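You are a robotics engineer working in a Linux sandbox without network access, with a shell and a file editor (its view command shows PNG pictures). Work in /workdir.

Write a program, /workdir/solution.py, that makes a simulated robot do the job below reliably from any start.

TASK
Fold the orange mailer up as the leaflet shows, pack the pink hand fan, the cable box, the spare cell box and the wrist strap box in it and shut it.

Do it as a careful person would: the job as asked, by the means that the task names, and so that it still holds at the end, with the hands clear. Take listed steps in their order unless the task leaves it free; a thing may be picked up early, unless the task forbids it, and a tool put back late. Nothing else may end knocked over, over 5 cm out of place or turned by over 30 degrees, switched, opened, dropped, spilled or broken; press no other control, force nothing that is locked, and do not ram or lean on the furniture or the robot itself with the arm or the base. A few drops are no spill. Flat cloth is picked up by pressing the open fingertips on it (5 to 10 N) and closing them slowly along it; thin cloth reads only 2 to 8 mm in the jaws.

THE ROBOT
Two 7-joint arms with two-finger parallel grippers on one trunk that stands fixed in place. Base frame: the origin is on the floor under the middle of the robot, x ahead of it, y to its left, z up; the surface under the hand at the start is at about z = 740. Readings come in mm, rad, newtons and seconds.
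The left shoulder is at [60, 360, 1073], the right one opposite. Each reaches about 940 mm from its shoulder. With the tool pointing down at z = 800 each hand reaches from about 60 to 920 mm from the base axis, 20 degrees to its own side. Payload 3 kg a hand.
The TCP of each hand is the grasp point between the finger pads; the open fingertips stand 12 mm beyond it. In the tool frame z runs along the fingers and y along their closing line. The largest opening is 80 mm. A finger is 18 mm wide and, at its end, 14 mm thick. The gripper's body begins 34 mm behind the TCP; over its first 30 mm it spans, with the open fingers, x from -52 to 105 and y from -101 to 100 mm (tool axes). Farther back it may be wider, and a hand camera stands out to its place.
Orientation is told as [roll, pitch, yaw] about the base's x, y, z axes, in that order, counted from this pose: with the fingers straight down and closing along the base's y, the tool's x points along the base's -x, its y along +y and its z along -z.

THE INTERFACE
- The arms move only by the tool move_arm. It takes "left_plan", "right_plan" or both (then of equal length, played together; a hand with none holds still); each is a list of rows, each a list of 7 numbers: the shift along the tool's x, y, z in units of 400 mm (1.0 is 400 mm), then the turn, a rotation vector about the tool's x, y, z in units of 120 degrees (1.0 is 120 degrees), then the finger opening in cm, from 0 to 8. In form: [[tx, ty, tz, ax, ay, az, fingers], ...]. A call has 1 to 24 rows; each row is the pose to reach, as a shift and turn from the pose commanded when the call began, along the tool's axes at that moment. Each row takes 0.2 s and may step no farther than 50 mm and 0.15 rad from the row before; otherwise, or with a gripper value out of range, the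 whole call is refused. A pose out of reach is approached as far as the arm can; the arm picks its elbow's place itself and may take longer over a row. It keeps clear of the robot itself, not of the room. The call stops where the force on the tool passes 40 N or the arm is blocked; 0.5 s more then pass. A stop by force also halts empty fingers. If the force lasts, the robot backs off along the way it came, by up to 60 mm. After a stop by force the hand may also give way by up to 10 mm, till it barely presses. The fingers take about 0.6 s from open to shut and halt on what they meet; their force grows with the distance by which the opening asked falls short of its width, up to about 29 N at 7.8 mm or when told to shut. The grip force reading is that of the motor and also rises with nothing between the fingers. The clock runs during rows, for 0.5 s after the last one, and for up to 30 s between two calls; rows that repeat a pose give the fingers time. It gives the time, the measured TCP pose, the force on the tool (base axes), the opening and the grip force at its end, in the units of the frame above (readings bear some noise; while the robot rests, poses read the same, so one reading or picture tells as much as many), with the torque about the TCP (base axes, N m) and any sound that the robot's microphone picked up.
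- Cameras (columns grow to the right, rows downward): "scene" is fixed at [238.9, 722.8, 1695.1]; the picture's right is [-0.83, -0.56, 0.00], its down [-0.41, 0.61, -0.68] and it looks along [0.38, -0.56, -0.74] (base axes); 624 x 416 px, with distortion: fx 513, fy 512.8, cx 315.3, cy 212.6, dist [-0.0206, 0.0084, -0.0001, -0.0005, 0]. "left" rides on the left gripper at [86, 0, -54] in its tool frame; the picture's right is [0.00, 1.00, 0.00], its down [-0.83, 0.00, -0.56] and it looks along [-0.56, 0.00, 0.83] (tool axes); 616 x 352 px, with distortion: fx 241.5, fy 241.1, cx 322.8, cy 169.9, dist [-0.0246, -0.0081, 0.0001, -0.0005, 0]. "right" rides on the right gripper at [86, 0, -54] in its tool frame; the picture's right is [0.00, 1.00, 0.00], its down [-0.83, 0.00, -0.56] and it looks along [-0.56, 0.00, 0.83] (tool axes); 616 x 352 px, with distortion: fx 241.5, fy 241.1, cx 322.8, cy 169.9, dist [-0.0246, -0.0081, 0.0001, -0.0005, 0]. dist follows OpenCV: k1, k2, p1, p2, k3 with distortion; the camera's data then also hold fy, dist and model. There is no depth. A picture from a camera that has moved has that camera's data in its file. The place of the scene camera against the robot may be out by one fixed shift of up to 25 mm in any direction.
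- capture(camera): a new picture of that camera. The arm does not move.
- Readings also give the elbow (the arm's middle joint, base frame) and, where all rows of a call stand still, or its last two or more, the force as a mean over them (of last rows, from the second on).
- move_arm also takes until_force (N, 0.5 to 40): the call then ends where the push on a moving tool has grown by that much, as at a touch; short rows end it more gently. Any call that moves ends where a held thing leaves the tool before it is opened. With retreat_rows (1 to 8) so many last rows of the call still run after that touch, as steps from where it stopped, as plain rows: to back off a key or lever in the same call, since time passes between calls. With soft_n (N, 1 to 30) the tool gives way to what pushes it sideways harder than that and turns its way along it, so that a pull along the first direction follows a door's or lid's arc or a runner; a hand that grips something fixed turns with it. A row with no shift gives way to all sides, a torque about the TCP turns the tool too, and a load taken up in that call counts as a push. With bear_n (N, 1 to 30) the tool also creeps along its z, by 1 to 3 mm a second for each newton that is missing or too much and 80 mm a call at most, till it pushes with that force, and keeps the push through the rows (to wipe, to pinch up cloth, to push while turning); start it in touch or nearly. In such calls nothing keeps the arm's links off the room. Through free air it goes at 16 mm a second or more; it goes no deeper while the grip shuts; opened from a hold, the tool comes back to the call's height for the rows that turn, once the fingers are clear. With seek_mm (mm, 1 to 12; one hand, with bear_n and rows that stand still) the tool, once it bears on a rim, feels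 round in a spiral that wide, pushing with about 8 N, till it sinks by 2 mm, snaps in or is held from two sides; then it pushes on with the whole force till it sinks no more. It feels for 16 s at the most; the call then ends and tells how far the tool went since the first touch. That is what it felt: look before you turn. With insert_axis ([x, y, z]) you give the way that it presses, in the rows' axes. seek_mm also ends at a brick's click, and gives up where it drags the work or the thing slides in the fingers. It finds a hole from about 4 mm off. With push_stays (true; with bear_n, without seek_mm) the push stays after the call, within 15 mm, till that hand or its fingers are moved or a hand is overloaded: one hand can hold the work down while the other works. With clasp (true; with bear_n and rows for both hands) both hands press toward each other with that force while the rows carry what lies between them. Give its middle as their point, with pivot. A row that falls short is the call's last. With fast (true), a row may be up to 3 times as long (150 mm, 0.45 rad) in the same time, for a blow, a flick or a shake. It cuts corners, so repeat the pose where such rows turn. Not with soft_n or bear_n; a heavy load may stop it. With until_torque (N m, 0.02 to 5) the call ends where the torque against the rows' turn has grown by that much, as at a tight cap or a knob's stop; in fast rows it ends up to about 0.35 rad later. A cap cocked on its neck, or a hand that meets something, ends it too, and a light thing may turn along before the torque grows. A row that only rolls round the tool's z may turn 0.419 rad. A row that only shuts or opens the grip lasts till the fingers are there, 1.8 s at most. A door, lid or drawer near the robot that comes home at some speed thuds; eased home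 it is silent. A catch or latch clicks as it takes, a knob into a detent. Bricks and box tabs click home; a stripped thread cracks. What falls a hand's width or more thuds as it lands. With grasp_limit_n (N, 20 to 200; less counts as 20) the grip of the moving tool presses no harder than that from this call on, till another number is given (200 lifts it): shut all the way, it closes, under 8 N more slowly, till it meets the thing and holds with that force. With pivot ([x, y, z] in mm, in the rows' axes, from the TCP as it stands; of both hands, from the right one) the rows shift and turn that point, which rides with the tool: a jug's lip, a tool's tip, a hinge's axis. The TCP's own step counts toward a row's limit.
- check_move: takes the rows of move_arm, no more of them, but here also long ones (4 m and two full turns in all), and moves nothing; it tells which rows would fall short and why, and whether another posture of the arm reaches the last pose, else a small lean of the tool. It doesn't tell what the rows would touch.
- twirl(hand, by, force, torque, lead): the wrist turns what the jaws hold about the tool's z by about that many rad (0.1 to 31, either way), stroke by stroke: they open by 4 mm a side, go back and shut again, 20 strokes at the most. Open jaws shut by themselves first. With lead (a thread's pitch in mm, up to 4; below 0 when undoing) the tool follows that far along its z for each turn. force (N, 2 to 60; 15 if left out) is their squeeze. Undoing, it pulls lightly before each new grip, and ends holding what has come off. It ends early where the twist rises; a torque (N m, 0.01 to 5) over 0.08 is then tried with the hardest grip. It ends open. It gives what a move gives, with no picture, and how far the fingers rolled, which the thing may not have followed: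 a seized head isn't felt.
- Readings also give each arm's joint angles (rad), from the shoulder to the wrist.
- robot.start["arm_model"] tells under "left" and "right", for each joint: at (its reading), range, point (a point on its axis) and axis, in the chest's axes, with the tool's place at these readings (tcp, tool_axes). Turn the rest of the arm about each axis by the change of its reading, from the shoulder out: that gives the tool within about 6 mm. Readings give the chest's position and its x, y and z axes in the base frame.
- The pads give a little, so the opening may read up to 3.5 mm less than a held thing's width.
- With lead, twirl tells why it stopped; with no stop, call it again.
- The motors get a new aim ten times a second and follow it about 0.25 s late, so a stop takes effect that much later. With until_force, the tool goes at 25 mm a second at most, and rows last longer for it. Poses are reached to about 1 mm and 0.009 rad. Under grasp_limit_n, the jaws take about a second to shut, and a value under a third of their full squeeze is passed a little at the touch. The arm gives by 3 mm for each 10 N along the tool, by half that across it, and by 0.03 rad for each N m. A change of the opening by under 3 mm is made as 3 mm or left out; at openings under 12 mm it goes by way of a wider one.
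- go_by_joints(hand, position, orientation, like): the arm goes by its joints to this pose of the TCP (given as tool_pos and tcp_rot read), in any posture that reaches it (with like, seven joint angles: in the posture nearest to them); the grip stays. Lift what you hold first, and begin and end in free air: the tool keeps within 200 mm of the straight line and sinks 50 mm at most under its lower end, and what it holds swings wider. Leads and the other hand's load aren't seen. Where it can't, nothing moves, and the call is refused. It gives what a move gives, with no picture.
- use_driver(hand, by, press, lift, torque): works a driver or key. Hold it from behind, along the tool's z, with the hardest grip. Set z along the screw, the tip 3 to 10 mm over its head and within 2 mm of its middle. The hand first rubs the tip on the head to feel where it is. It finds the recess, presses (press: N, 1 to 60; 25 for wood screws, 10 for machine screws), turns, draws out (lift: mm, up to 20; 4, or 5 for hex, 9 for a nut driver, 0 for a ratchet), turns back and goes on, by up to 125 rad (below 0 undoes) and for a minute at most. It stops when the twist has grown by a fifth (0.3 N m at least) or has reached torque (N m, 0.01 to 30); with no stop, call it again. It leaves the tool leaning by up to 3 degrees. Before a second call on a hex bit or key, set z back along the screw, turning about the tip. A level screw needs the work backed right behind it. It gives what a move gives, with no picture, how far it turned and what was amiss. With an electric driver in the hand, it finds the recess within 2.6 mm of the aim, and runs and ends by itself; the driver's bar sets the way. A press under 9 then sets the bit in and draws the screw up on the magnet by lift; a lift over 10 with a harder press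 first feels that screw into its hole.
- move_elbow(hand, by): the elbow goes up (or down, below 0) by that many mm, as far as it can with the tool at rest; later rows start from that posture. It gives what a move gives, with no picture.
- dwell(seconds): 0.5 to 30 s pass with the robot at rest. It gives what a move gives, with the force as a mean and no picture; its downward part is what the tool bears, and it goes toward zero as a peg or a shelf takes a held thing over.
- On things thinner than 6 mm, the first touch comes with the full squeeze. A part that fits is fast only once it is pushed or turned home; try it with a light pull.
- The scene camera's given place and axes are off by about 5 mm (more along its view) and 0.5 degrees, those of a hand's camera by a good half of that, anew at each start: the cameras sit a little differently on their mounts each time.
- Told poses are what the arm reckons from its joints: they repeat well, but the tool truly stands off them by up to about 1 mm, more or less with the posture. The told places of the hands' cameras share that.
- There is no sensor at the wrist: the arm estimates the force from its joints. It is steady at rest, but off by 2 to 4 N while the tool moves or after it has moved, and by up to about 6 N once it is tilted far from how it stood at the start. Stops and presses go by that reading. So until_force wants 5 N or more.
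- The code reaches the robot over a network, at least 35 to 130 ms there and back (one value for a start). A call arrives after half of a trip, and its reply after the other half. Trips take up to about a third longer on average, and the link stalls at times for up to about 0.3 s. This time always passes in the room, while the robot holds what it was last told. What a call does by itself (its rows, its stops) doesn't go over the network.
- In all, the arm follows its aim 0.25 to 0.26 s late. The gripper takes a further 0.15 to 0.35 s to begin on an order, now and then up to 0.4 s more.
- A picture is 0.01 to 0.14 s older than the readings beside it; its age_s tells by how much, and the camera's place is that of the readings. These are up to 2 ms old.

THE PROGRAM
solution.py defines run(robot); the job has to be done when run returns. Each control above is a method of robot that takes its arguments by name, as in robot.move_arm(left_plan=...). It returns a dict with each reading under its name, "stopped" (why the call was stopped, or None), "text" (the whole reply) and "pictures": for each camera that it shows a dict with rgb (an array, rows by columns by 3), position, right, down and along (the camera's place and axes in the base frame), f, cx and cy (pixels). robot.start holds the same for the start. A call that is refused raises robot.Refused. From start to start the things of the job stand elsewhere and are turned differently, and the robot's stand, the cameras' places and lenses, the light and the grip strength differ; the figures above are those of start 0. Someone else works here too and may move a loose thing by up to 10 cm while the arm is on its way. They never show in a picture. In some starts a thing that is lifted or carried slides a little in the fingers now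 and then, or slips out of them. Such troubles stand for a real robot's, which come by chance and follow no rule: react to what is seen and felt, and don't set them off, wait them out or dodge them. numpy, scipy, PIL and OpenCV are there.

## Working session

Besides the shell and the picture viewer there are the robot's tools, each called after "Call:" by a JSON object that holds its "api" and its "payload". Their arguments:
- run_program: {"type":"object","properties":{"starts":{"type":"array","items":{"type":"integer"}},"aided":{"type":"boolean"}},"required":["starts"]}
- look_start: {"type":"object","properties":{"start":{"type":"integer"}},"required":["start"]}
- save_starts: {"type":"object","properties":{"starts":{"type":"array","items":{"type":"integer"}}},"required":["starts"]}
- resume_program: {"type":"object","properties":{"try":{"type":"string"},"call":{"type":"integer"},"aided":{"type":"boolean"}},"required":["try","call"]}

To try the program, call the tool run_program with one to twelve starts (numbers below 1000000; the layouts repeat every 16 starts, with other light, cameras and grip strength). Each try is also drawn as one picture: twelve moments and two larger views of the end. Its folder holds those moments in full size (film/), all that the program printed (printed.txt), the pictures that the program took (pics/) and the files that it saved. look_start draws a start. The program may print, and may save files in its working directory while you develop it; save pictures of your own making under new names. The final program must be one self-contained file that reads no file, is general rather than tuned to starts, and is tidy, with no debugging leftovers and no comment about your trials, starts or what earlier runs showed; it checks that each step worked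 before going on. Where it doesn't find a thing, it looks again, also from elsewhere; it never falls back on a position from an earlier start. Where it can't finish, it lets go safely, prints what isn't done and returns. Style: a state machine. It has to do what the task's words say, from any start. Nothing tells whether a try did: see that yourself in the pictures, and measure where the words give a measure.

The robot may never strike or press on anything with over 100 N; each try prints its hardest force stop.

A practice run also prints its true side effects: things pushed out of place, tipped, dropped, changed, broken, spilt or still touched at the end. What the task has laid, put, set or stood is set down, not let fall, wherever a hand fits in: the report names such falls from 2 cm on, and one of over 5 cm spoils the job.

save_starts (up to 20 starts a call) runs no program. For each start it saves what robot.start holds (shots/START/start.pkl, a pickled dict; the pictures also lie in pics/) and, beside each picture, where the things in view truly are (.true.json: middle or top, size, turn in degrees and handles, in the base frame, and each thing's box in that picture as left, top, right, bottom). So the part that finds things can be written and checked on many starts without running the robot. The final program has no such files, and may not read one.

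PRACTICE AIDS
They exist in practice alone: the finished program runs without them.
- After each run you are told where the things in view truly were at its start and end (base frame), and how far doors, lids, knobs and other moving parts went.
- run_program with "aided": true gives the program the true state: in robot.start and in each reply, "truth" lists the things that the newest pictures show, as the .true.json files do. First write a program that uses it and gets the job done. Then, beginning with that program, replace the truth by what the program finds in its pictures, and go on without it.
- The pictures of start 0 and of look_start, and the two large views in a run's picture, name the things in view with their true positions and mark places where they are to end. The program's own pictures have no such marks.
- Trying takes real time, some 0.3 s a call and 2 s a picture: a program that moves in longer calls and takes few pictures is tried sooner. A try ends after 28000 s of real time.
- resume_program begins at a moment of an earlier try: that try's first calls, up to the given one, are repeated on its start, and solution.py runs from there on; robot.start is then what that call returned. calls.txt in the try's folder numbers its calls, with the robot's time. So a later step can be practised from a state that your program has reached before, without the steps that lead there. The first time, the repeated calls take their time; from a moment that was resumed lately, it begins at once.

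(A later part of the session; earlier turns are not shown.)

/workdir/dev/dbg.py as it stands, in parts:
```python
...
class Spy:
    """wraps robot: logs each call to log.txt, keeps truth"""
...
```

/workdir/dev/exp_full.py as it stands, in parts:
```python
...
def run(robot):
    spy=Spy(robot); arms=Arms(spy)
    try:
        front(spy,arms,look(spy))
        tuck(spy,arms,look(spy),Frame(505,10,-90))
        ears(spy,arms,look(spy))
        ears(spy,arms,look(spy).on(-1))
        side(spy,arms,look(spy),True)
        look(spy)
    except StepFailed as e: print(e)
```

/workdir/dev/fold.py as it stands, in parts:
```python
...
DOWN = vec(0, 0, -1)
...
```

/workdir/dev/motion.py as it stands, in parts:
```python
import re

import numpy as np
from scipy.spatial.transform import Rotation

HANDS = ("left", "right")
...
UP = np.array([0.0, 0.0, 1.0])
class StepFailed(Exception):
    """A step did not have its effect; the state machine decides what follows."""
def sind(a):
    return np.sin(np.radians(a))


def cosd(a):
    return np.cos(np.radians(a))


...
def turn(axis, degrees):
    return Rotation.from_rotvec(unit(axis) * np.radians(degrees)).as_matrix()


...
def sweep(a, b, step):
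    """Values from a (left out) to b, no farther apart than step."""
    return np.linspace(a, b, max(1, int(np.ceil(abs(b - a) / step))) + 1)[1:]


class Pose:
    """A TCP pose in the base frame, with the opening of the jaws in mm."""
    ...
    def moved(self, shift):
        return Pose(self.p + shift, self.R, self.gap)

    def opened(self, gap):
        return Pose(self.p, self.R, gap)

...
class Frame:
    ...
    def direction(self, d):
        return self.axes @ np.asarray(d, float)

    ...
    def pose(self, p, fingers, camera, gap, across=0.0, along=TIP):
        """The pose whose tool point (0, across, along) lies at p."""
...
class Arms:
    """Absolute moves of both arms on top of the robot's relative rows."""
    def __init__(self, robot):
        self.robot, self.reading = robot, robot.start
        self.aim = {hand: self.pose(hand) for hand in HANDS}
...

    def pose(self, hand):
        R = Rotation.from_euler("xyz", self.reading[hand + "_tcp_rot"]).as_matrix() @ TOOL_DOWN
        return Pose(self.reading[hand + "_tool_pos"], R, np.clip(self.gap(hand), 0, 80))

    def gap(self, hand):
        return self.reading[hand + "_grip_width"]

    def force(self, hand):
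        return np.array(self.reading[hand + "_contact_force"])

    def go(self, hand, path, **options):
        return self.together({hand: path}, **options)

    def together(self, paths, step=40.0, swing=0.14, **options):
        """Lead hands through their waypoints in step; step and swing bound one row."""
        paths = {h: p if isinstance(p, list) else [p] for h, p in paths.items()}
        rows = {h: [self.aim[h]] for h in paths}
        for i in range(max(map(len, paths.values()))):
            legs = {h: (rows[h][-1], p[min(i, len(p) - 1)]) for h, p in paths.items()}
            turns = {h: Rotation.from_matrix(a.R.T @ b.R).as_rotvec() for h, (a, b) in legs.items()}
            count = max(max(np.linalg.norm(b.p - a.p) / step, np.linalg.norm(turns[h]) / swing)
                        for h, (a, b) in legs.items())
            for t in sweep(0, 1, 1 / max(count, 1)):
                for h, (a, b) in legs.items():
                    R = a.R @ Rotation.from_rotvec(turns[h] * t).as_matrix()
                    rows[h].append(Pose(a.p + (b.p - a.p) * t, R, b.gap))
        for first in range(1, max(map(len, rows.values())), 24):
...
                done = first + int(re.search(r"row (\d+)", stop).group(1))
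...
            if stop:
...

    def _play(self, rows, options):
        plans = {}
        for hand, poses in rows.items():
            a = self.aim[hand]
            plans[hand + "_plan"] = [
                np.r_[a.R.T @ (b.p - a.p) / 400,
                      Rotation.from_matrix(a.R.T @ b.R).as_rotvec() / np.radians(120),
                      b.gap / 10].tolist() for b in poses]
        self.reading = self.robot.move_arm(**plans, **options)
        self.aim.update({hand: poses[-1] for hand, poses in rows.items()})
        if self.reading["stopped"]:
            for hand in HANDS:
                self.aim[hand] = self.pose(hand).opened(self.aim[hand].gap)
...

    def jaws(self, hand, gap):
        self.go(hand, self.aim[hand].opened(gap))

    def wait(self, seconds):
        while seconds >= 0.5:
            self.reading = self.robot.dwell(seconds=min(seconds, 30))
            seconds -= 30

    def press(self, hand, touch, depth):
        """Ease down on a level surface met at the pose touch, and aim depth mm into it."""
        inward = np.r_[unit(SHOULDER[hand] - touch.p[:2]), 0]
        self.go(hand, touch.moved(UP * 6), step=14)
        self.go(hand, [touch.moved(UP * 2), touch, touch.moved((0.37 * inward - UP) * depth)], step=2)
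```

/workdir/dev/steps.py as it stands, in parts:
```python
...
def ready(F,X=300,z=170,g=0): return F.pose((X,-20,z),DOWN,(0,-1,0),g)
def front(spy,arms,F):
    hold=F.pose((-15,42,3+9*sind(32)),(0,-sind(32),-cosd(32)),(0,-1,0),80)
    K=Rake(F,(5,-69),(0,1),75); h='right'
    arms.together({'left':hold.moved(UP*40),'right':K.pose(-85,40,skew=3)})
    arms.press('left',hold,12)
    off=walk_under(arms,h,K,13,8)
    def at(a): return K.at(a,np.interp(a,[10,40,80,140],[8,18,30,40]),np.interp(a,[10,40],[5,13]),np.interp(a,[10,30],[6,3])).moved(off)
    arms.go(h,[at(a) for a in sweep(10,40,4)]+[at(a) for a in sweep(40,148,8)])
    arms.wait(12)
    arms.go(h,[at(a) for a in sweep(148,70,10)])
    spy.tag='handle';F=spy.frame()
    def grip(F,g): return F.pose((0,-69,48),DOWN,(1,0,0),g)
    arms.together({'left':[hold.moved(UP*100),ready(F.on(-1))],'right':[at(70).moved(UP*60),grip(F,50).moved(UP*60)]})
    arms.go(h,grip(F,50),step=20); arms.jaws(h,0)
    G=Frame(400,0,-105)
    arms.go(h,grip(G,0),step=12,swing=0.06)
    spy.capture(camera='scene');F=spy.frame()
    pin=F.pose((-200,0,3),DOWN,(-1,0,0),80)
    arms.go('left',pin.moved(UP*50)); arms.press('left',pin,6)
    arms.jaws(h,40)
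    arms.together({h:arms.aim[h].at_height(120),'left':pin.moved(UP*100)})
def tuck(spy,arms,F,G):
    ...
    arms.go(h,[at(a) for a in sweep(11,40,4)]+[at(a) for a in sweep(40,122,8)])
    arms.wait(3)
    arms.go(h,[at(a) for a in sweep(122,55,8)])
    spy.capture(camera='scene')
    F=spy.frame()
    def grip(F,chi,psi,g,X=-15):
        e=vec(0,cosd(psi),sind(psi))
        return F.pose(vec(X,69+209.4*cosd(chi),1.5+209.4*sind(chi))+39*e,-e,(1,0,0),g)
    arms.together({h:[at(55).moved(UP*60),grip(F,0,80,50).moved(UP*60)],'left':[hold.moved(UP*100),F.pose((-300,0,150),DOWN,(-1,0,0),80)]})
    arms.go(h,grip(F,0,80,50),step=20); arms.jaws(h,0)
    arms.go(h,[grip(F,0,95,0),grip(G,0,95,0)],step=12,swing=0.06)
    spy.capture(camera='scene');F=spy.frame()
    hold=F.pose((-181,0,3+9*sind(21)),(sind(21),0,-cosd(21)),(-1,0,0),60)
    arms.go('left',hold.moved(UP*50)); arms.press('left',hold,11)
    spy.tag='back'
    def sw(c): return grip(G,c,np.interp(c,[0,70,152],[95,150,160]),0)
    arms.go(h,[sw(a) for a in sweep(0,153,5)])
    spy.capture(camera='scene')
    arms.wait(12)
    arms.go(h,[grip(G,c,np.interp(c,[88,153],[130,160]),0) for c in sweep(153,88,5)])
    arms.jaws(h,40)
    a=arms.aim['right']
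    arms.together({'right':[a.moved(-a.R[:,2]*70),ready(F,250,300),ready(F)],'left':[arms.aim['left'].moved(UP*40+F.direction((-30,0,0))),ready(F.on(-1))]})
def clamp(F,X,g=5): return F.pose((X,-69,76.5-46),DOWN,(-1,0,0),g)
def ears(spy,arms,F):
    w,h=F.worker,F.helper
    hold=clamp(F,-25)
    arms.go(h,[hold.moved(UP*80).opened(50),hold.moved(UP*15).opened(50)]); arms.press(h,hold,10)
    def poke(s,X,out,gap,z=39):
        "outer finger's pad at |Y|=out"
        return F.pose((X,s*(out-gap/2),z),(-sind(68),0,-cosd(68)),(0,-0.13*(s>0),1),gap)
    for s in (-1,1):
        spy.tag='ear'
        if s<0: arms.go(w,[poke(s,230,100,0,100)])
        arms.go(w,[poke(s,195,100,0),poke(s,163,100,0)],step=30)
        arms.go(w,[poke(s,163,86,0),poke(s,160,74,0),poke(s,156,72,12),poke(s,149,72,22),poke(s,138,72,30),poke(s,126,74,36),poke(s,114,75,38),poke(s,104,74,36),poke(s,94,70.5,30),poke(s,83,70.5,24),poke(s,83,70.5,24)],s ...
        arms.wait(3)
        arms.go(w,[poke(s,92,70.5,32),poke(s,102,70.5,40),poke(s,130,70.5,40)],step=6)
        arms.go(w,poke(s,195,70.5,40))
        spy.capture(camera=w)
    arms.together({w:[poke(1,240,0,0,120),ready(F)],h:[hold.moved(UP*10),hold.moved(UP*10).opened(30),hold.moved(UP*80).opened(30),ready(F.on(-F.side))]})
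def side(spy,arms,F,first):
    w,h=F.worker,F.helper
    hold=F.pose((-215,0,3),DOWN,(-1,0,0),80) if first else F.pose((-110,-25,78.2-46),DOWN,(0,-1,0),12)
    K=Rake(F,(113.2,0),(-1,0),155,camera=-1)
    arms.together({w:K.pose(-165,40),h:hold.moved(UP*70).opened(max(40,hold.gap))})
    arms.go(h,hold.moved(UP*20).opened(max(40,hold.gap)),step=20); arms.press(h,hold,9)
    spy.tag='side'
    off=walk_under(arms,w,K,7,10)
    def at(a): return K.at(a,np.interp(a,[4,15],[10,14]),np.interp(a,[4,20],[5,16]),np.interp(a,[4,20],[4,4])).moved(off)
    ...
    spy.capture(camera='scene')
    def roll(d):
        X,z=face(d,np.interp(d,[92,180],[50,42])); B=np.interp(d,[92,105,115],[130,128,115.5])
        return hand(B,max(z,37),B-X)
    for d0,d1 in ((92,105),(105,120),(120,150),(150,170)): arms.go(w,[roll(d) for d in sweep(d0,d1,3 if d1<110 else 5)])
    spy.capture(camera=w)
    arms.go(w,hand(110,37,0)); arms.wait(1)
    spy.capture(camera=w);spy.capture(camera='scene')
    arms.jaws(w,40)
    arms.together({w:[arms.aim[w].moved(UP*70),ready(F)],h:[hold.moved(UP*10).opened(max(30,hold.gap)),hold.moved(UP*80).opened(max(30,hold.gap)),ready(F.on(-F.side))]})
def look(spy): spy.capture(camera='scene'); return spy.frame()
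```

```bash
cd /workdir
python3 - <<'E'
s=open('/workdir/dev/motion.py').read()
a=s.index("        for first in range(1, max(map(len, rows.values())), 24):"); b=s.index("    def jaws(")
s=s[:a]+'''        for first in range(1, max(map(len, rows.values())), 24):
            aims = dict(self.aim)
            stop = self._play({h: r[first:first + 24] for h, r in rows.items()}, options)
            if stop and "held thing" in stop and not self.carrying:
                done = first + int(re.search(r"row (\\d+)", stop).group(1))
                rest = {h: rows[h][min(done, len(rows[h]) - 1):] if h in rows else aims[h] for h in HANDS}
                return self.together(rest, step, swing, **options)
            if stop:
                raise StepFailed(stop)

    def _play(self, rows, options):
        plans = {}
        for hand, poses in rows.items():
            a = self.aim[hand]
            plans[hand + "_plan"] = [
                np.r_[a.R.T @ (b.p - a.p) / 400,
                      Rotation.from_matrix(a.R.T @ b.R).as_rotvec() / np.radians(120),
                      b.gap / 10].tolist() for b in poses]
        self.reading = self.robot.move_arm(**plans, **options)
        self.aim.update({hand: poses[-1] for hand, poses in rows.items()})
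        if self.reading["stopped"]:
            for hand in HANDS:
                self.aim[hand] = self.pose(hand).opened(self.aim[hand].gap)
        return self.reading["stopped"]

'''+s[b:]
s=s.replace("import numpy as np\n","import re\n\nimport numpy as np\n",1).replace("        self.sounds = []\n","        self.sounds, self.carrying = [], False\n")
open('/workdir/dev/motion.py','w').write(s)
E
cp solution.py dev/exp_full.py
cat > solution.py <<'E'
import sys
sys.path.insert(0,'/workdir/dev')
from steps import *
def run(robot):
    spy=Spy(robot); arms=Arms(spy); F=look(spy); h='right'
    try:
        pin=F.pose((-200,0,3),DOWN,(-1,0,0),80)
        arms.go('left',pin.moved(UP*50)); arms.press('left',pin,8)
        base=arms.aim[h]
        for name,g,opt in (('2.6',2.6,{}),('2',2,{}),('1',1,{}),('0lim',0,dict(grasp_limit_n=20)),('0',0,dict(grasp_limit_n=200))):
            out=[]
            for k in range(10):
                p=base.moved(F.direction((0,(k%5-2)*1.5,0)))
                arms.go(h,p.opened(30))
                arms.go(h,p.opened(g),**opt); arms.go(h,base.moved(F.direction((0,0,-1))).opened(g)); w=arms.gap(h); f=arms.reading['right_grasp_force']
                arms.go(h,base.opened(30)); out.append(f"{w:.1f}/{f:.0f}/{spy.A['F']:.0f}")
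            print(name,*out,np.round(arms.force('left')))
    except StepFailed as e: print(e)
E
```

```text
(no output)
```

Call:
{"api": "resume_program", "payload": {"try": "031_start1", "call": 16, "aided": true}}

```text
start 1: the program ran to its end; ended at 159 s after 102 calls; force stops 1, the hardest at 40 N; side effects: sample box front is still touched; sample box left inner is still touched; picture: runs/032_start1/film.png
truly, at the start (base frame, mm): orange mailer middle [543.0, -7.0, 741.0], turned -86.0 degrees; pink hand fan middle [473.0, 368.0, 765.0], turned 31.0 degrees; orange mailer inside top [547.0, -7.0, 743.0], turned -86.0 degrees; cable box middle [439.0, -328.0, 750.0], turned -8.0 degrees; spare cell box middle [602.0, -362.0, 752.0], turned 18.0 degrees; wrist strap box middle [810.0, -205.0, 749.0], turned 50.0 degrees; orange mailer left outer wall middle [534.0, 144.0, 741.0], turned to 0.0 degrees (shut 90.0, open 0.0); orange mailer left back ear middle [639.0, 141.0, 741.0], turned to 0.0 degrees (shut 90.0, open 0.0); orange mailer left wall top middle [531.0, 185.0, 741.0], turned to 0.0 degrees (shut 90.0, open 0.0); orange mailer left inner wall middle [529.0, 225.0, 741.0], turned to 0.0 degrees (shut 90.0, open 0.0); orange mailer left front ear middle [429.0, 128.0, 741.0], turned to -0.0 degrees (shut 90.0, open 0.0); orange mailer left lid wing middle [747.0, 136.0, 741.0], turned to 0.0 degrees (shut 90.0, open 0.0); orange mailer back wall middle [649.0, 0.0, 741.0], turned to -0.0 degrees (shut 90.0, open 0.0); orange mailer front wall middle [437.0, -13.0, 741.0], turned to 0.0 degrees (shut 90.0, open 0.0); orange mailer lid middle [754.0, 6.0, 741.0], turned to -0.0 degrees (shut 90.0, open 0.0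); orange mailer right inner wall middle [557.0, -239.0, 741.0], turned to 0.0 degrees (shut 90.0, open 0.0)
truly, at the end (base frame, mm): orange mailer middle [546.0, -6.0, 742.0], turned -86.0 degrees; pink hand fan middle [473.0, 368.0, 765.0], turned 31.0 degrees; orange mailer inside top [550.0, -6.0, 743.0], turned -86.0 degrees; cable box middle [439.0, -328.0, 750.0], turned -8.0 degrees; spare cell box middle [602.0, -362.0, 752.0], turned 18.0 degrees; wrist strap box middle [810.0, -205.0, 749.0], turned 50.0 degrees; orange mailer left wall top middle [533.0, 185.0, 742.0], turned to -0.1 degrees (shut 90.0, open 0.0); orange mailer front wall middle [478.0, -11.0, 779.0], turned to 90.9 degrees (shut 90.0, open 0.0); orange mailer left inner wall middle [530.0, 225.0, 741.0], turned to 0.1 degrees (shut 90.0, open 0.0); orange mailer left outer wall middle [536.0, 144.0, 742.0], turned to 0.0 degrees (shut 90.0, open 0.0); orange mailer left front ear middle [465.0, 129.0, 778.0], turned to -6.2 degrees (shut 90.0, open 0.0); orange mailer left back ear middle [641.0, 142.0, 742.0], turned to 0.0 degrees (shut 90.0, open 0.0); orange mailer right front ear middle [484.0, -152.0, 778.0], turned to -6.2 degrees (shut 90.0, open 0.0); orange mailer right outer wall middle [557.0, -157.0, 742.0], turned to 0.1 degrees (shut 90.0, open 0.0); orange mailer back wall middle [653.0, 1.0, 742.0], turned to -0.0 degrees (shut 90.0, open 0.0); orange mailer right wall top middle [559.0, -198.0, 742.0], turned to 0.0 degrees (shut 90.0, open 0.0)
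truly, parts that move: orange mailer left outer wall turns from 90 (shut) to 0 (open) degrees: 0 at the start, -1.4 to 0 on the way, 0 at the end; orange mailer left back ear turns from 90 (shut) to 0 (open) degrees: 0 at the start, 0 to 0 on the way, 0 at the end; orange mailer left wall top turns from 90 (shut) to 0 (open) degrees: 0 at the start, -0.2 to 1.2 on the way, -0.1 at the end; orange mailer left inner wall turns from 90 (shut) to 0 (open) degrees: 0 at the start, 0 to 0.2 on the way, 0.1 at the end; orange mailer left front ear turns from 90 (shut) to 0 (open) degrees: -0 at the start, -17.6 to -0 on the way, -6.2 at the end; orange mailer left lid wing turns from 90 (shut) to 0 (open) degrees: 0 at the start, 0 to 0 on the way, 0 at the end; orange mailer back wall turns from 90 (shut) to 0 (open) degrees: -0 at the start, -0.4 to -0 on the way, -0 at the end; orange mailer front wall turns from 90 (shut) to 0 (open) degrees: 0 at the start, 0 to 142.9 on the way, 90.9 at the end
2.6 2.9/3/85 2.9/3/85 2.9/4/85 2.9/4/85 2.7/3/102 2.7/34/85 3.8/0/85 3.6/0/85 2.9/34/85 2.9/4/102 [ 0.  1. 18.]
2 2.9/6/84 2.9/4/85 2.9/3/86 3.1/5/85 3.1/6/85 2.9/6/85 2.9/4/85 2.9/4/85 2.9/4/85 3.1/4/85 [ 0.  1. 18.]
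stopped in row 1 (right hand): the force on the tool passed its limit at 40 N (the readings are from after the stop); the commanded pose is now the measured one
```

```bash
cd /workdir; dev/l | grep -A1 held | cut -c1-260 | head
```

```text
(no output)
```

```bash
cd /workdir; dev/l | sed -n '22,47p;86,104p' | cut -c1-120
```

```text
21  r[0.4,-65.6,60.1]F[0,0,1]g30 
22  r[0.5,-66.3,59.9]F[0,-2,1]g3 F=92
23  r[0.6,-67.8,60.1]F[0,2,3]g3 F=91
24  r[0.5,-68.3,59.7]F[-1,0,-1]g30 M[545,-7,743]-86t0 F=102
25  r[0.5,-71.3,59.9]F[0,1,0]g30 M[545,-7,741]-86t0 F=100
26  r[0.5,-71.9,60.0]F[-2,2,0]g4 F=87
27  r[0.5,-68.9,59.8]F[-3,-1,2]g3 F=90
28  r[0.6,-68.5,59.9]F[-2,0,0]g30 F=85
29  r[0.9,-69.4,60.3]F[-2,1,-1]g30 
30  r[0.8,-69.8,60.4]F[-2,0,-1]g4 F=89
31  r[0.4,-68.6,59.4]F[-1,0,-1]g4 F=90
32  r[0.1,-68.2,59.7]F[0,0,-1]g30 F=85
33  r[0.2,-68.1,59.7]F[0,0,-1]g30 
34  r[0.3,-68.6,60.2]F[0,-1,0]g4 F=90
35  r[0.3,-68.6,60.2]F[0,0,2]g4 
36  r[0.5,-68.7,60.3]F[-1,1,0]g29 F=85
37  r[0.8,-66.7,60.5]F[-1,0,-1]g29 
38  r[0.7,-67.7,60.2]F[2,-2,0]g3 F=91
39  r[0.6,-68.2,60.2]F[0,0,2]g3 
40  r[0.8,-68.4,59.3]F[0,2,0]g30 F=85
41  r[0.5,-64.7,59.9]F[0,0,-1]g30 
42  r[0.6,-66.4,60.0]F[0,-2,0]g3 F=93
43  r[0.7,-67.9,60.1]F[1,1,2]g3 F=91
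44  r[0.8,-68.6,59.8]F[0,-1,-1]g30 M[545,-7,743]-86t0 F=102 Lout=-1
45  r[0.8,-71.0,60.0]F[1,0,0]g30 F=100
46  r[0.7,-69.8,60.4]F[-1,2,1]g3 M[544,-7,741]-86t0 F=88
85  r[0.4,-71.0,60.5]F[-1,1,0]g30 
86  r[0.4,-70.5,59.6]F[0,3,0]g3 F=89
87  r[0.3,-69.0,59.7]F[0,-2,3]g3 F=90
88  r[0.1,-68.5,60.0]F[0,-1,0]g30 F=85
89  r[0.6,-69.5,60.2]F[0,0,0]g30 
90  r[0.9,-69.6,60.3]F[0,1,0]g2 F=90
91  r[0.9,-69.1,60.1]F[1,-2,2]g2 
92  r[0.1,-68.2,60.3]F[-1,0,0]g30 F=85
93  r[0.2,-68.3,60.3]F[-1,0,0]g30 
94  r[0.3,-68.7,60.3]F[-1,-1,0]g3 F=91
95  r[0.2,-68.7,60.1]F[-1,-1,2]g3 
96  r[0.2,-69.3,59.8]F[-1,-1,-1]g29 M[545,-7,743]-86t0 F=102 Lout=-1
97  r[0.5,-67.5,59.8]F[-1,-2,-1]g29 F=104 Ltop=1
98  r[0.5,-67.8,60.2]F[0,-2,0]g3 M[545,-7,741]-86t0 F=91 Lout=-0 Ltop=-0
99  r[0.4,-68.1,59.9]F[0,0,2]g3 
100  r[0.3,-69.1,59.6]F[-1,-1,-1]g29 M[545,-7,743]-86t0 F=102 Lout=-1 Ltop=1
101  r[0.7,-64.8,60.4]F[0,0,0]g30 M[545,-7,741]-86t0 F=86 Lout=-0
102  r[1.4,-67.8,60.0]F[0,0,0]g3 M[546,-6,741]-86t0 F=91 Ltop=-0 !stops so far: 1,the hardest at 40 N  !stopped in row 1
```

```bash
cd /workdir; python3 - <<'E'
s=open('solution.py').read()
s=s.replace("base=arms.aim[h]","base=arms.aim[h].moved(F.direction((40,0,0)))").replace("('2',2,{}),","")
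s=s.replace('''f"{w:.1f}/{f:.0f}/{spy.A['F']:.0f}"''','''f"{w:.1f}/{spy.A['F']:.0f}"''')
open('solution.py','w').write(s)
E
```

```text
(no output)
```

Call:
{"api": "resume_program", "payload": {"try": "031_start1", "call": 16, "aided": true}}

```text
start 1: the program ran to its end; ended at 235 s after 164 calls; force stops 0; side effects: sample box front is still touched; sample box left roll is still touched; sample box left inner is still touched; sample box does not stay where it was left; picture: runs/033_start1/film.png
truly, at the start (base frame, mm): orange mailer middle [543.0, -7.0, 741.0], turned -86.0 degrees; pink hand fan middle [473.0, 368.0, 765.0], turned 31.0 degrees; orange mailer inside top [547.0, -7.0, 743.0], turned -86.0 degrees; cable box middle [439.0, -328.0, 750.0], turned -8.0 degrees; spare cell box middle [602.0, -362.0, 752.0], turned 18.0 degrees; wrist strap box middle [810.0, -205.0, 749.0], turned 50.0 degrees; orange mailer left outer wall middle [534.0, 144.0, 741.0], turned to 0.0 degrees (shut 90.0, open 0.0); orange mailer left back ear middle [639.0, 141.0, 741.0], turned to 0.0 degrees (shut 90.0, open 0.0); orange mailer left wall top middle [531.0, 185.0, 741.0], turned to 0.0 degrees (shut 90.0, open 0.0); orange mailer left inner wall middle [529.0, 225.0, 741.0], turned to 0.0 degrees (shut 90.0, open 0.0); orange mailer left front ear middle [429.0, 128.0, 741.0], turned to -0.0 degrees (shut 90.0, open 0.0); orange mailer left lid wing middle [747.0, 136.0, 741.0], turned to 0.0 degrees (shut 90.0, open 0.0); orange mailer back wall middle [649.0, 0.0, 741.0], turned to -0.0 degrees (shut 90.0, open 0.0); orange mailer front wall middle [437.0, -13.0, 741.0], turned to 0.0 degrees (shut 90.0, open 0.0);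 orange mailer lid middle [754.0, 6.0, 741.0], turned to -0.0 degrees (shut 90.0, open 0.0); orange mailer right inner wall middle [557.0, -239.0, 741.0], turned to 0.0 degrees (shut 90.0, open 0.0)
truly, at the end (base frame, mm): orange mailer middle [545.0, -6.0, 743.0], turned -86.0 degrees; pink hand fan middle [473.0, 368.0, 765.0], turned 31.0 degrees; orange mailer inside top [549.0, -6.0, 744.0], turned -86.0 degrees; cable box middle [439.0, -328.0, 750.0], turned -8.0 degrees; wrist strap box middle [810.0, -205.0, 749.0], turned 50.0 degrees; orange mailer left wall top middle [532.0, 185.0, 741.0], turned to 0.8 degrees (shut 90.0, open 0.0); orange mailer left inner wall middle [529.0, 225.0, 741.0], turned to 0.2 degrees (shut 90.0, open 0.0); orange mailer front wall middle [484.0, -11.0, 779.0], turned to 102.2 degrees (shut 90.0, open 0.0); orange mailer left outer wall middle [535.0, 144.0, 742.0], turned to -0.9 degrees (shut 90.0, open 0.0); orange mailer left front ear middle [471.0, 130.0, 779.0], turned to -6.2 degrees (shut 90.0, open 0.0); orange mailer right front ear middle [491.0, -152.0, 779.0], turned to -6.2 degrees (shut 90.0, open 0.0); orange mailer left back ear middle [640.0, 142.0, 743.0], turned to 0.1 degrees (shut 90.0, open 0.0); orange mailer right outer wall middle [556.0, -157.0, 743.0], turned to 0.1 degrees (shut 90.0, open 0.0); orange mailer right wall top middle [559.0, -198.0, 743.0], turned to 0.1 degrees (shut 90.0, open 0.0); orange mailer back wall middle [652.0, 1.0, 743.0], turned to -0.3 degrees (shut 90.0, open 0.0); orange mailer right back ear middle [660.0, -140.0, 743.0], turned to 0.3 degrees (shut 90.0, open 0.0)
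truly, parts that move: orange mailer left outer wall turns from 90 (shut) to 0 (open) degrees: 0 at the start, -1.6 to 0 on the way, -0.9 at the end; orange mailer left back ear turns from 90 (shut) to 0 (open) degrees: 0 at the start, 0 to 0.1 on the way, 0.1 at the end; orange mailer left wall top turns from 90 (shut) to 0 (open) degrees: 0 at the start, -0.2 to 1.4 on the way, 0.8 at the end; orange mailer left inner wall turns from 90 (shut) to 0 (open) degrees: 0 at the start, 0 to 0.2 on the way, 0.2 at the end; orange mailer left front ear turns from 90 (shut) to 0 (open) degrees: -0 at the start, -6.2 to -0 on the way, -6.2 at the end; orange mailer left lid wing turns from 90 (shut) to 0 (open) degrees: 0 at the start, 0 to 0 on the way, 0 at the end; orange mailer back wall turns from 90 (shut) to 0 (open) degrees: -0 at the start, -0.5 to -0 on the way, -0.3 at the end; orange mailer front wall turns from 90 (shut) to 0 (open) degrees: 0 at the start, 0 to 106 on the way, 102.2 at the end
2.6 2.9/85 2.9/85 2.7/85 3.1/85 3.1/85 2.9/85 2.9/85 2.9/85 2.9/85 2.7/91 [ 1.  1. 17.]
1 2.7/85 2.5/85 2.5/102 2.7/102 2.7/102 2.3/78 2.5/79 2.3/103 2.5/103 2.5/102 [ 1.  1. 17.]
0lim 2.3/78 2.5/101 2.5/103 2.5/103 2.5/102 2.5/78 2.5/103 2.5/103 2.5/103 2.5/102 [ 0.  1. 17.]
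0 2.3/85 2.5/103 2.7/104 2.7/93 2.5/102 2.3/79 2.5/103 2.5/104 2.5/102 2.7/102 [-1.  1. 17.]
```

```bash
cd /workdir; cat > solution.py <<'E'
import sys
sys.path.insert(0,'/workdir/dev')
from steps import *
def run(robot):
    spy=Spy(robot); arms=Arms(spy); F=look(spy); h='right'
    try:
        pin=F.pose((-200,0,3),DOWN,(-1,0,0),80)
        arms.go('left',pin.moved(UP*50)); arms.press('left',pin,8)
        def P(g,dy=0,z=48,pitch=0,yaw=0,dx=0):
            Q=turn(UP,yaw)@turn((0,1,0),-pitch); return F.pose((40+dx,-69+dy,z),Q@DOWN,Q@vec(1,0,0),g)
        n=0
        for name,g,kw in (('4',4,{}),('3.3',3.3,{}),('pitch',0,dict(pitch=15)),('shallow',0,dict(z=65)),('deep',0,dict(z=36)),('0',0,{})):
            out=[]
            for k in range(8):
                dy=(k%4-1)*1.5
                arms.go(h,P(30,dy,**kw))
                arms.go(h,P(g,dy,**kw)); arms.go(h,P(g,**kw).moved(-UP))
                arms.go(h,P(30,**kw)); o=f"{spy.A['F']:.0f}"
                if spy.A['F']>93:
                    W=[('yaw',dict(yaw=10)),('up',dict(z=kw.get('z',48)+6)),('pit',dict(pitch=kw.get('pitch',0)+10)),('dn',dict(z=kw.get('z',48)-4))]
                    n+=1
                    for j in range(4):
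                        wn,w=W[(n+j)%4]
                        arms.go(h,[P(30,**{**kw,**w}),P(30,**{**kw,**w}),P(30,**kw)]); o+='-'+wn
                        if spy.A['F']<93: o+='!'; break
                out.append(o)
            print(name,*out)
    except StepFailed as e: print(name,*out,e)
E
```

```text
(no output)
```

Call:
{"api": "resume_program", "payload": {"try": "031_start1", "call": 16, "aided": true}}

```text
start 1: the program ran to its end; ended at 272 s after 204 calls; force stops 0; side effects: sample box left roll is still touched; sample box left inner is still touched; picture: runs/034_start1/film.png
truly, at the start (base frame, mm): orange mailer middle [543.0, -7.0, 741.0], turned -86.0 degrees; pink hand fan middle [473.0, 368.0, 765.0], turned 31.0 degrees; orange mailer inside top [547.0, -7.0, 743.0], turned -86.0 degrees; cable box middle [439.0, -328.0, 750.0], turned -8.0 degrees; spare cell box middle [602.0, -362.0, 752.0], turned 18.0 degrees; wrist strap box middle [810.0, -205.0, 749.0], turned 50.0 degrees; orange mailer left outer wall middle [534.0, 144.0, 741.0], turned to 0.0 degrees (shut 90.0, open 0.0); orange mailer left back ear middle [639.0, 141.0, 741.0], turned to 0.0 degrees (shut 90.0, open 0.0); orange mailer left wall top middle [531.0, 185.0, 741.0], turned to 0.0 degrees (shut 90.0, open 0.0); orange mailer left inner wall middle [529.0, 225.0, 741.0], turned to 0.0 degrees (shut 90.0, open 0.0); orange mailer left front ear middle [429.0, 128.0, 741.0], turned to -0.0 degrees (shut 90.0, open 0.0); orange mailer left lid wing middle [747.0, 136.0, 741.0], turned to 0.0 degrees (shut 90.0, open 0.0); orange mailer back wall middle [649.0, 0.0, 741.0], turned to -0.0 degrees (shut 90.0, open 0.0); orange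 mailer front wall middle [437.0, -13.0, 741.0], turned to 0.0 degrees (shut 90.0, open 0.0); orange mailer lid middle [754.0, 6.0, 741.0], turned to -0.0 degrees (shut 90.0, open 0.0); orange mailer right inner wall middle [557.0, -239.0, 741.0], turned to 0.0 degrees (shut 90.0, open 0.0)
truly, at the end (base frame, mm): orange mailer middle [546.0, -7.0, 742.0], turned -86.0 degrees; pink hand fan middle [473.0, 368.0, 765.0], turned 31.0 degrees; orange mailer inside top [550.0, -6.0, 743.0], turned -86.0 degrees; cable box middle [439.0, -328.0, 750.0], turned -8.0 degrees; wrist strap box middle [810.0, -205.0, 749.0], turned 50.0 degrees; orange mailer left wall top middle [532.0, 185.0, 741.0], turned to -0.2 degrees (shut 90.0, open 0.0); orange mailer left inner wall middle [529.0, 225.0, 741.0], turned to 0.2 degrees (shut 90.0, open 0.0); orange mailer front wall middle [474.0, -12.0, 779.0], turned to 84.9 degrees (shut 90.0, open 0.0); orange mailer left outer wall middle [535.0, 144.0, 742.0], turned to -0.0 degrees (shut 90.0, open 0.0); orange mailer left front ear middle [460.0, 129.0, 777.0], turned to -6.2 degrees (shut 90.0, open 0.0); orange mailer right front ear middle [481.0, -153.0, 777.0], turned to -6.1 degrees (shut 90.0, open 0.0); orange mailer left back ear middle [641.0, 142.0, 742.0], turned to 1.3 degrees (shut 90.0, open 0.0); orange mailer right outer wall middle [557.0, -157.0, 742.0], turned to 0.0 degrees (shut 90.0, open 0.0); orange mailer right wall top middle [560.0, -198.0, 742.0], turned to -0.0 degrees (shut 90.0, open 0.0); orange mailer back wall middle [652.0, 1.0, 742.0], turned to -0.0 degrees (shut 90.0, open 0.0); orange mailer right back ear middle [661.0, -140.0, 742.0], turned to 0.3 degrees (shut 90.0, open 0.0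)
truly, parts that move: orange mailer left outer wall turns from 90 (shut) to 0 (open) degrees: 0 at the start, -1.3 to 0 on the way, -0 at the end; orange mailer left back ear turns from 90 (shut) to 0 (open) degrees: 0 at the start, 0 to 1.3 on the way, 1.3 at the end; orange mailer left wall top turns from 90 (shut) to 0 (open) degrees: 0 at the start, -0.2 to 0.9 on the way, -0.2 at the end; orange mailer left inner wall turns from 90 (shut) to 0 (open) degrees: 0 at the start, 0 to 0.4 on the way, 0.2 at the end; orange mailer left front ear turns from 90 (shut) to 0 (open) degrees: -0 at the start, -6.2 to -0 on the way, -6.2 at the end; orange mailer left lid wing turns from 90 (shut) to 0 (open) degrees: 0 at the start, 0 to 0 on the way, 0 at the end; orange mailer back wall turns from 90 (shut) to 0 (open) degrees: -0 at the start, -0.2 to -0 on the way, -0 at the end; orange mailer front wall turns from 90 (shut) to 0 (open) degrees: 0 at the start, 0 to 102.1 on the way, 84.9 at the end
4 85 85 85 85 85 85 85 85
3.3 85 85 85 85 85 85 85 102-up-pit!
pitch 85 85 85 85 85 85 85 85
shallow 85 85 85 85 85 85 85 85
deep 85 85 85 85 85 85 85 85
0 78 85 102-pit-dn-yaw! 102-dn-yaw! 85 84 101-yaw! 85
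```

```bash
cd /workdir
python3 - <<'E'
s=open('dev/steps.py').read()
s=s.replace("F.pose((0,-69,48),DOWN,(1,0,0),g)","F.pose((25,-69,36),DOWN,(1,0,0),g)").replace("grip(F,50).moved(UP*60)","grip(F,50).moved(UP*70)")
s=s.replace("+39*e","+27*e").replace("grip(F,0,80,50).moved(UP*60)","grip(F,0,80,50).moved(UP*70)")
s=s.replace("arms.jaws(h,40)","arms.release(h)").replace("arms.jaws(w,40)","arms.release(w,36)")
open('dev/steps.py','w').write(s)
s=open('dev/motion.py').read()
s=s.replace('''    def wait(self''','''    def release(self, hand, gap=30):
        """Open, and twist a little so that no card clings to a pad."""
        free = self.aim[hand].opened(gap)
        twisted = Pose(free.p, free.R @ turn(UP, 10), gap)
        self.go(hand, free)
        self.go(hand, [twisted, twisted, free])

    def wait(self''')
open('dev/motion.py','w').write(s)
E
cp dev/exp_full.py solution.py
```

```text
(no output)
```

Call:
{"api": "run_program", "payload": {"starts": [1], "aided": true}}

```text
start 1: the program ran to its end; ended at 201 s after 80 calls; force stops 1, the hardest at 61 N; side effects: sample box front is still touched; picture: runs/035_start1/film.png
truly, at the start (base frame, mm): orange mailer middle [543.0, -7.0, 741.0], turned -86.0 degrees; pink hand fan middle [473.0, 368.0, 765.0], turned 31.0 degrees; orange mailer inside top [547.0, -7.0, 743.0], turned -86.0 degrees; cable box middle [439.0, -328.0, 750.0], turned -8.0 degrees; spare cell box middle [602.0, -362.0, 752.0], turned 18.0 degrees; wrist strap box middle [810.0, -205.0, 749.0], turned 50.0 degrees; orange mailer left outer wall middle [534.0, 144.0, 741.0], turned to 0.0 degrees (shut 90.0, open 0.0); orange mailer left back ear middle [639.0, 141.0, 741.0], turned to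 0.0 degrees (shut 90.0, open 0.0); orange mailer left wall top middle [531.0, 185.0, 741.0], turned to 0.0 degrees (shut 90.0, open 0.0); orange mailer left inner wall middle [529.0, 225.0, 741.0], turned to 0.0 degrees (shut 90.0, open 0.0); orange mailer left front ear middle [429.0, 128.0, 741.0], turned to -0.0 degrees (shut 90.0, open 0.0); orange mailer left lid wing middle [747.0, 136.0, 741.0], turned to 0.0 degrees (shut 90.0, open 0.0); orange mailer back wall middle [649.0, 0.0, 741.0], turned to -0.0 degrees (shut 90.0, open 0.0); orange mailer front wall middle [437.0, -13.0, 741.0], turned to 0.0 degrees (shut 90.0, open 0.0); orange mailer lid middle [754.0, 6.0, 741.0], turned to -0.0 degrees (shut 90.0, open 0.0); orange mailer right inner wall middle [557.0, -239.0, 741.0], turned to 0.0 degrees (shut 90.0, open 0.0)
truly, at the end (base frame, mm): orange mailer middle [505.0, 15.0, 741.0], turned -90.0 degrees; pink hand fan middle [472.0, 368.0, 765.0], turned 31.0 degrees; orange mailer inside top [509.0, 15.0, 743.0], turned -90.0 degrees; cable box middle [439.0, -328.0, 750.0], turned -8.0 degrees; spare cell box middle [602.0, -362.0, 752.0], turned 18.0 degrees; wrist strap box middle [810.0, -205.0, 749.0], turned 50.0 degrees; orange mailer front wall middle [433.0, 15.0, 779.0], turned to 84.6 degrees (shut 90.0, open 0.0); orange mailer left front ear middle [429.0, 156.0, 777.0], turned to -6.1 degrees (shut 90.0, open 0.0); orange mailer right front ear middle [465.0, -99.0, 780.0], turned to 83.4 degrees (shut 90.0, open 0.0); orange mailer left wall top middle [504.0, 207.0, 742.0], turned to 0.0 degrees (shut 90.0, open 0.0); orange mailer left inner wall middle [504.0, 247.0, 742.0], turned to 0.0 degrees (shut 90.0, open 0.0); orange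 mailer left outer wall middle [504.0, 166.0, 742.0], turned to 0.0 degrees (shut 90.0, open 0.0); orange mailer right outer wall middle [506.0, -136.0, 742.0], turned to 0.0 degrees (shut 90.0, open 0.0); orange mailer right back ear middle [563.0, -99.0, 788.0], turned to 82.2 degrees (shut 90.0, open 0.0); orange mailer back wall middle [591.0, 16.0, 775.0], turned to 63.5 degrees (shut 90.0, open 0.0); orange mailer right wall top middle [506.0, -177.0, 742.0], turned to -0.0 degrees (shut 90.0, open 0.0)
truly, parts that move: orange mailer left outer wall turns from 90 (shut) to 0 (open) degrees: 0 at the start, -0.8 to 0.1 on the way, 0 at the end; orange mailer left back ear turns from 90 (shut) to 0 (open) degrees: 0 at the start, -8.4 to 0.2 on the way, -1.2 at the end; orange mailer left wall top turns from 90 (shut) to 0 (open) degrees: 0 at the start, 0 to 1.3 on the way, 0 at the end; orange mailer left inner wall turns from 90 (shut) to 0 (open) degrees: 0 at the start, 0 to 0.1 on the way, 0 at the end; orange mailer left front ear turns from 90 (shut) to 0 (open) degrees: -0 at the start, -17.6 to -0 on the way, -6.1 at the end; orange mailer left lid wing turns from 90 (shut) to 0 (open) degrees: 0 at the start, -4.4 to 5.2 on the way, 5.2 at the end; orange mailer back wall turns from 90 (shut) to 0 (open) degrees: -0 at the start, -0.1 to 81.2 on the way, 63.5 at the end; orange mailer front wall turns from 90 (shut) to 0 (open) degrees: 0 at the start, 0 to 142.9 on the way, 84.6 at the end
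stopped in row 4 (left hand): the force on the tool passed its limit at 61 N (the readings are from after the stop); the commanded pose is now the measured one
```

```bash
cd /workdir; dev/l | tail -n +39 | cut -c1-210
```

```text
41  r[-14.7,285.3,39.7]F[0,-1,2]g50 
42  r[-11.8,286.0,39.6]F[0,0,3]g3 M[399,5,741]-106t0 tuck=80
43  r[-12.1,276.2,40.9]F[1,-1,0]g3 M[503,12,741]-90t0 tuck=94
45  l[-183.3,-0.3,67.9]F[1,0,-1]g60 M[503,13,741]-90t0 
46  l[-184.4,-0.3,22.9]F[1,1,0]g60 
47  l[-184.1,-0.1,17.0]F[6,4,25]g59 
48 back r[-11.1,-66.4,202.2]F[-3,1,-1]g3 M[504,13,741]-90t0 F=84 Ltop=1 lid=7 tuck=36
49  r[-11.2,-151.9,110.1]F[-4,3,0]g3 Lbe=-4 Lw=-4 lid=22 tuck=1
51  l[-185.0,-2.2,16.7]F[2,1,26]g60 r[-11.5,-153.0,109.6]F[-3,2,-2]g3 Lbe=-8 lid=20
52  r[-11.7,52.1,241.1]F[-3,-1,1]g3 Lbe=-1 Lw=5 lid=10 tuck=39
53  r[-11.4,51.7,240.1]F[-1,-1,-1]g30 lid=8 tuck=34
54  r[-12.1,51.6,240.8]F[-1,0,-1]g30 
55  l[-298.2,-20.1,182.5]F[0,0,0]g0 r[302.5,-20.1,181.8]F[0,1,1]g0 M[503,14,741]-90t0 Ltop=0
57  l[-24.6,-68.6,57.2]F[0,1,0]g50 B=81
58  l[-24.9,-70.8,48.3]F[-1,0,0]g5 M[505,14,741]-90t0 F=87
59  l[-24.6,-71.3,41.9]F[-2,0,21]g5 F=86
60 ear r[241.8,-102.4,104.0]F[-1,1,0]g0 
61  r[174.9,-102.5,43.2]F[1,0,-1]g0 Rbe=-1 LOW12:block
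62  r[96.0,-64.5,43.3]F[2,2,0]g24 M[507,16,741]-89t0 B=80 F=84 Rfe=146 LOW12:block
63  l[-24.0,-72.9,41.8]F[0,1,17]g6 r[96.0,-64.5,43.4]F[2,2,0]g24 
64  r[142.7,-57.6,43.7]F[-2,0,0]g40 Rfe=84 LOW12:block
65  r[206.8,-57.6,43.8]F[-1,0,-2]g40 
67 ear r[188.8,87.8,44.0]F[9,1,2]g0 M[508,19,741]-87t0 Rbe=1 LOW11:block
68  r[107.2,47.3,43.8]F[4,0,-1]g24 M[508,22,741]-86t0 B=65 F=87 Rbe=144 LOW11:block
69  l[-24.0,-71.7,41.9]F[-4,2,21]g4 r[107.1,47.3,43.8]F[4,0,-1]g24 
70  r[151.6,35.5,43.6]F[-1,1,-2]g40 B=60 Rbe=82 LOW11:block
71  r[217.5,30.7,43.3]F[-1,1,0]g40  LOW10:block
73  l[-161.9,-44.4,152.7]F[0,0,1]g0 r[301.3,-19.9,181.4]F[-1,1,0]g0 M[503,15,741]-90t0 F=85
74  l[-298.8,-20.1,181.9]F[1,1,-1]g0 r[301.4,-20.0,181.4]F[-1,0,0]g0 
76  r[24.9,-69.0,57.6]F[-1,1,0]g50 B=63 lid=6 rJ1=2.77
77  r[26.0,-70.1,47.9]F[-1,-1,-1]g4 M[504,16,741]-90t0 F=88 rJ1=2.77
78  r[24.9,-72.6,41.9]F[-4,1,24]g5 M[505,15,741]-90t0 F=85
79 ear l[-241.4,-101.9,105.1]F[0,2,0]g0 
80  l[-211.0,-101.0,56.6]F[0,0,0]g4  !stops so far: 1,the hardest at 61 N  !stopped in row 4 (left hand): the force on the tool passed its limit at 61 N (the readings are from after the stop); the commanded pos
```

```bash
cd /workdir
python3 - <<'E'
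s=open('dev/steps.py').read()
a=s.index("def ears("); b=s.index("def side(")
s=s[:a]+'''def ear_pose(F,s,e,back=0):
    w=np.clip(e,0 if s>0 else 35,90); lean=np.interp(e,[0,20,45],[27,22,10])*(s>0); gap=np.interp(e,[40,90],[80,20])
    u=lambda a: vec(cosd(a),-s*sind(a),0)
    n=lambda a: vec(sind(a),s*cosd(a),0)
    corner=np.interp(e,[0,35,90,125],[47 if s>0 else 54,47,47,56])
    P=vec(110,s*73,42)+corner*u(e)+(1.5+back)*n(e)+9*u(w)-gap/2*n(w)
    return F.pose(P,-u(w)*sind(lean)-UP*cosd(lean),s*u(w),gap)
def ears(spy,arms,F):
    w,h=F.worker,F.helper
    hold=clamp(F,-85)
    arms.go(h,[hold.moved(UP*80).opened(40),hold.moved(UP*15).opened(40)]); arms.jaws(h,hold.gap); arms.press(h,hold,10)
    for s in (-1,1):
        spy.tag='ear'
        a=ear_pose(F,s,0,20)
        arms.go(w,[a.moved(F.direction((40,0,60))),a.moved(F.direction((40,0,0))),a],step=30)
        arms.go(w,[ear_pose(F,s,e) for e in sweep(-5,138,8)])
        arms.wait(5)
        arms.go(w,[ear_pose(F,s,e) for e in sweep(138,60,10)])
        arms.go(w,arms.aim[w].moved(UP*45))
        spy.capture(camera=w)
    arms.together({w:[ready(F)],h:[hold.moved(UP*10),hold.moved(UP*10).opened(30),hold.moved(UP*80).opened(30),ready(F.on(-F.side))]})
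'''+s[b:]
s=s.replace("[0,70,152],[95,150,160]","[0,60,110,152],[95,140,150,138]").replace("[88,153],[130,160]","[88,153],[110,138]")
open('dev/steps.py','w').write(s)
E
grep -n "tuck r" runs/035_start1/log.txt; sed -n 24,28p runs/035_start1/log.txt
sed -i '/front(spy/d; /on(-1))$/d' solution.py; sed -i 's/Frame(505,10,-90)/Frame(505,5,-90)/' solution.py; cat solution.py
```

```text
28:30 tuck r[20.4,363.3,18.4]F[-1,0,2]g50 
25  l[-199.7,0.2,115.6]F[1,1,-1]g80 r[25.6,-69.6,120.2]F[0,1,0]g30 
27  l[-19.2,187.7,97.3]F[-1,1,-2]g80 r[20.9,363.6,51.7]F[-2,0,0]g50 
28  l[-19.3,188.0,23.8]F[-1,1,0]g80 
29  l[-19.8,187.5,17.6]F[0,5,20]g80  LOW10:cam
30 tuck r[20.4,363.3,18.4]F[-1,0,2]g50 
import sys
sys.path.insert(0,'/workdir/dev')
from steps import *
def run(robot):
    spy=Spy(robot); arms=Arms(spy)
    try:
        tuck(spy,arms,look(spy),Frame(505,5,-90))
        ears(spy,arms,look(spy))
        side(spy,arms,look(spy),True)
        look(spy)
    except StepFailed as e: print(e)
```

Call:
{"api": "resume_program", "payload": {"try": "035_start1", "call": 25, "aided": true}}

```text
start 1: the program ran to its end; ended at 218 s after 65 calls; force stops 1, the hardest at 190 N; side effects: sample box left inner is still touched; picture: runs/036_start1/film.png
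truly, at the start (base frame, mm): orange mailer middle [543.0, -7.0, 741.0], turned -86.0 degrees; pink hand fan middle [473.0, 368.0, 765.0], turned 31.0 degrees; orange mailer inside top [547.0, -7.0, 743.0], turned -86.0 degrees; cable box middle [439.0, -328.0, 750.0], turned -8.0 degrees; spare cell box middle [602.0, -362.0, 752.0], turned 18.0 degrees; wrist strap box middle [810.0, -205.0, 749.0], turned 50.0 degrees; orange mailer left outer wall middle [534.0, 144.0, 741.0], turned to 0.0 degrees (shut 90.0, open 0.0); orange mailer left back ear middle [639.0, 141.0, 741.0], turned to 0.0 degrees (shut 90.0, open 0.0); orange mailer left wall top middle [531.0, 185.0, 741.0], turned to 0.0 degrees (shut 90.0, open 0.0); orange mailer left inner wall middle [529.0, 225.0, 741.0], turned to 0.0 degrees (shut 90.0, open 0.0); orange mailer left front ear middle [429.0, 128.0, 741.0], turned to -0.0 degrees (shut 90.0, open 0.0); orange mailer left lid wing middle [747.0, 136.0, 741.0], turned to 0.0 degrees (shut 90.0, open 0.0); orange mailer back wall middle [649.0, 0.0, 741.0], turned to -0.0 degrees (shut 90.0, open 0.0); orange mailer front wall middle [437.0, -13.0, 741.0], turned to 0.0 degrees (shut 90.0, open 0.0); orange mailer lid middle [754.0, 6.0, 741.0], turned to -0.0 degrees (shut 90.0, open 0.0); orange mailer right inner wall middle [557.0, -239.0, 741.0], turned to 0.0 degrees (shut 90.0, open 0.0)
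truly, at the end (base frame, mm): orange mailer middle [510.0, 15.0, 741.0], turned -87.0 degrees; pink hand fan middle [473.0, 368.0, 765.0], turned 31.0 degrees; orange mailer inside top [514.0, 15.0, 743.0], turned -87.0 degrees; cable box middle [439.0, -328.0, 750.0], turned -8.0 degrees; spare cell box middle [602.0, -362.0, 752.0], turned 18.0 degrees; wrist strap box middle [810.0, -205.0, 749.0], turned 50.0 degrees; orange mailer left inner wall middle [497.0, 246.0, 742.0], turned to 0.2 degrees (shut 90.0, open 0.0); orange mailer right inner wall middle [522.0, -213.0, 764.0], turned to 3.3 degrees (shut 90.0, open 0.0); orange mailer left wall top middle [499.0, 206.0, 742.0], turned to -0.2 degrees (shut 90.0, open 0.0); orange mailer right wall top middle [520.0, -177.0, 747.0], turned to 17.9 degrees (shut 90.0, open 0.0); orange mailer left outer wall middle [501.0, 165.0, 742.0], turned to 0.0 degrees (shut 90.0, open 0.0); orange mailer right outer wall middle [518.0, -136.0, 744.0], turned to 3.4 degrees (shut 90.0, open 0.0); orange mailer left front ear middle [426.0, 151.0, 777.0], turned to -6.2 degrees (shut 90.0, open 0.0); orange mailer left back ear middle [583.0, 160.0, 775.0], turned to -1.2 degrees (shut 90.0, open 0.0); orange mailer right back ear middle [580.0, -117.0, 782.0], turned to 37.2 degrees (shut 90.0, open 0.0); orange mailer right front ear middle [473.0, -110.0, 781.0], turned to 67.3 degrees (shut 90.0, open 0.0)
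truly, parts that move: orange mailer left outer wall turns from 90 (shut) to 0 (open) degrees: 0 at the start, -0.7 to 1.8 on the way, 0 at the end; orange mailer left back ear turns from 90 (shut) to 0 (open) degrees: 0 at the start, -9 to 0.1 on the way, -1.2 at the end; orange mailer left wall top turns from 90 (shut) to 0 (open) degrees: 0 at the start, -0.3 to 3.7 on the way, -0.2 at the end; orange mailer left inner wall turns from 90 (shut) to 0 (open) degrees: 0 at the start, 0 to 2.4 on the way, 0.2 at the end; orange mailer left front ear turns from 90 (shut) to 0 (open) degrees: -0 at the start, -17.6 to -0 on the way, -6.2 at the end; orange mailer left lid wing turns from 90 (shut) to 0 (open) degrees: 0 at the start, -5 to 6.4 on the way, 6.4 at the end; orange mailer back wall turns from 90 (shut) to 0 (open) degrees: -0 at the start, -0.1 to 82.5 on the way, 80.7 at the end; orange mailer front wall turns from 90 (shut) to 0 (open) degrees: 0 at the start, 0 to 142.9 on the way, 84.1 at the end
stopped in row 17 (right hand): the force on the tool passed its limit at 190 N (the readings are from after the stop); the commanded pose is now the measured one
```

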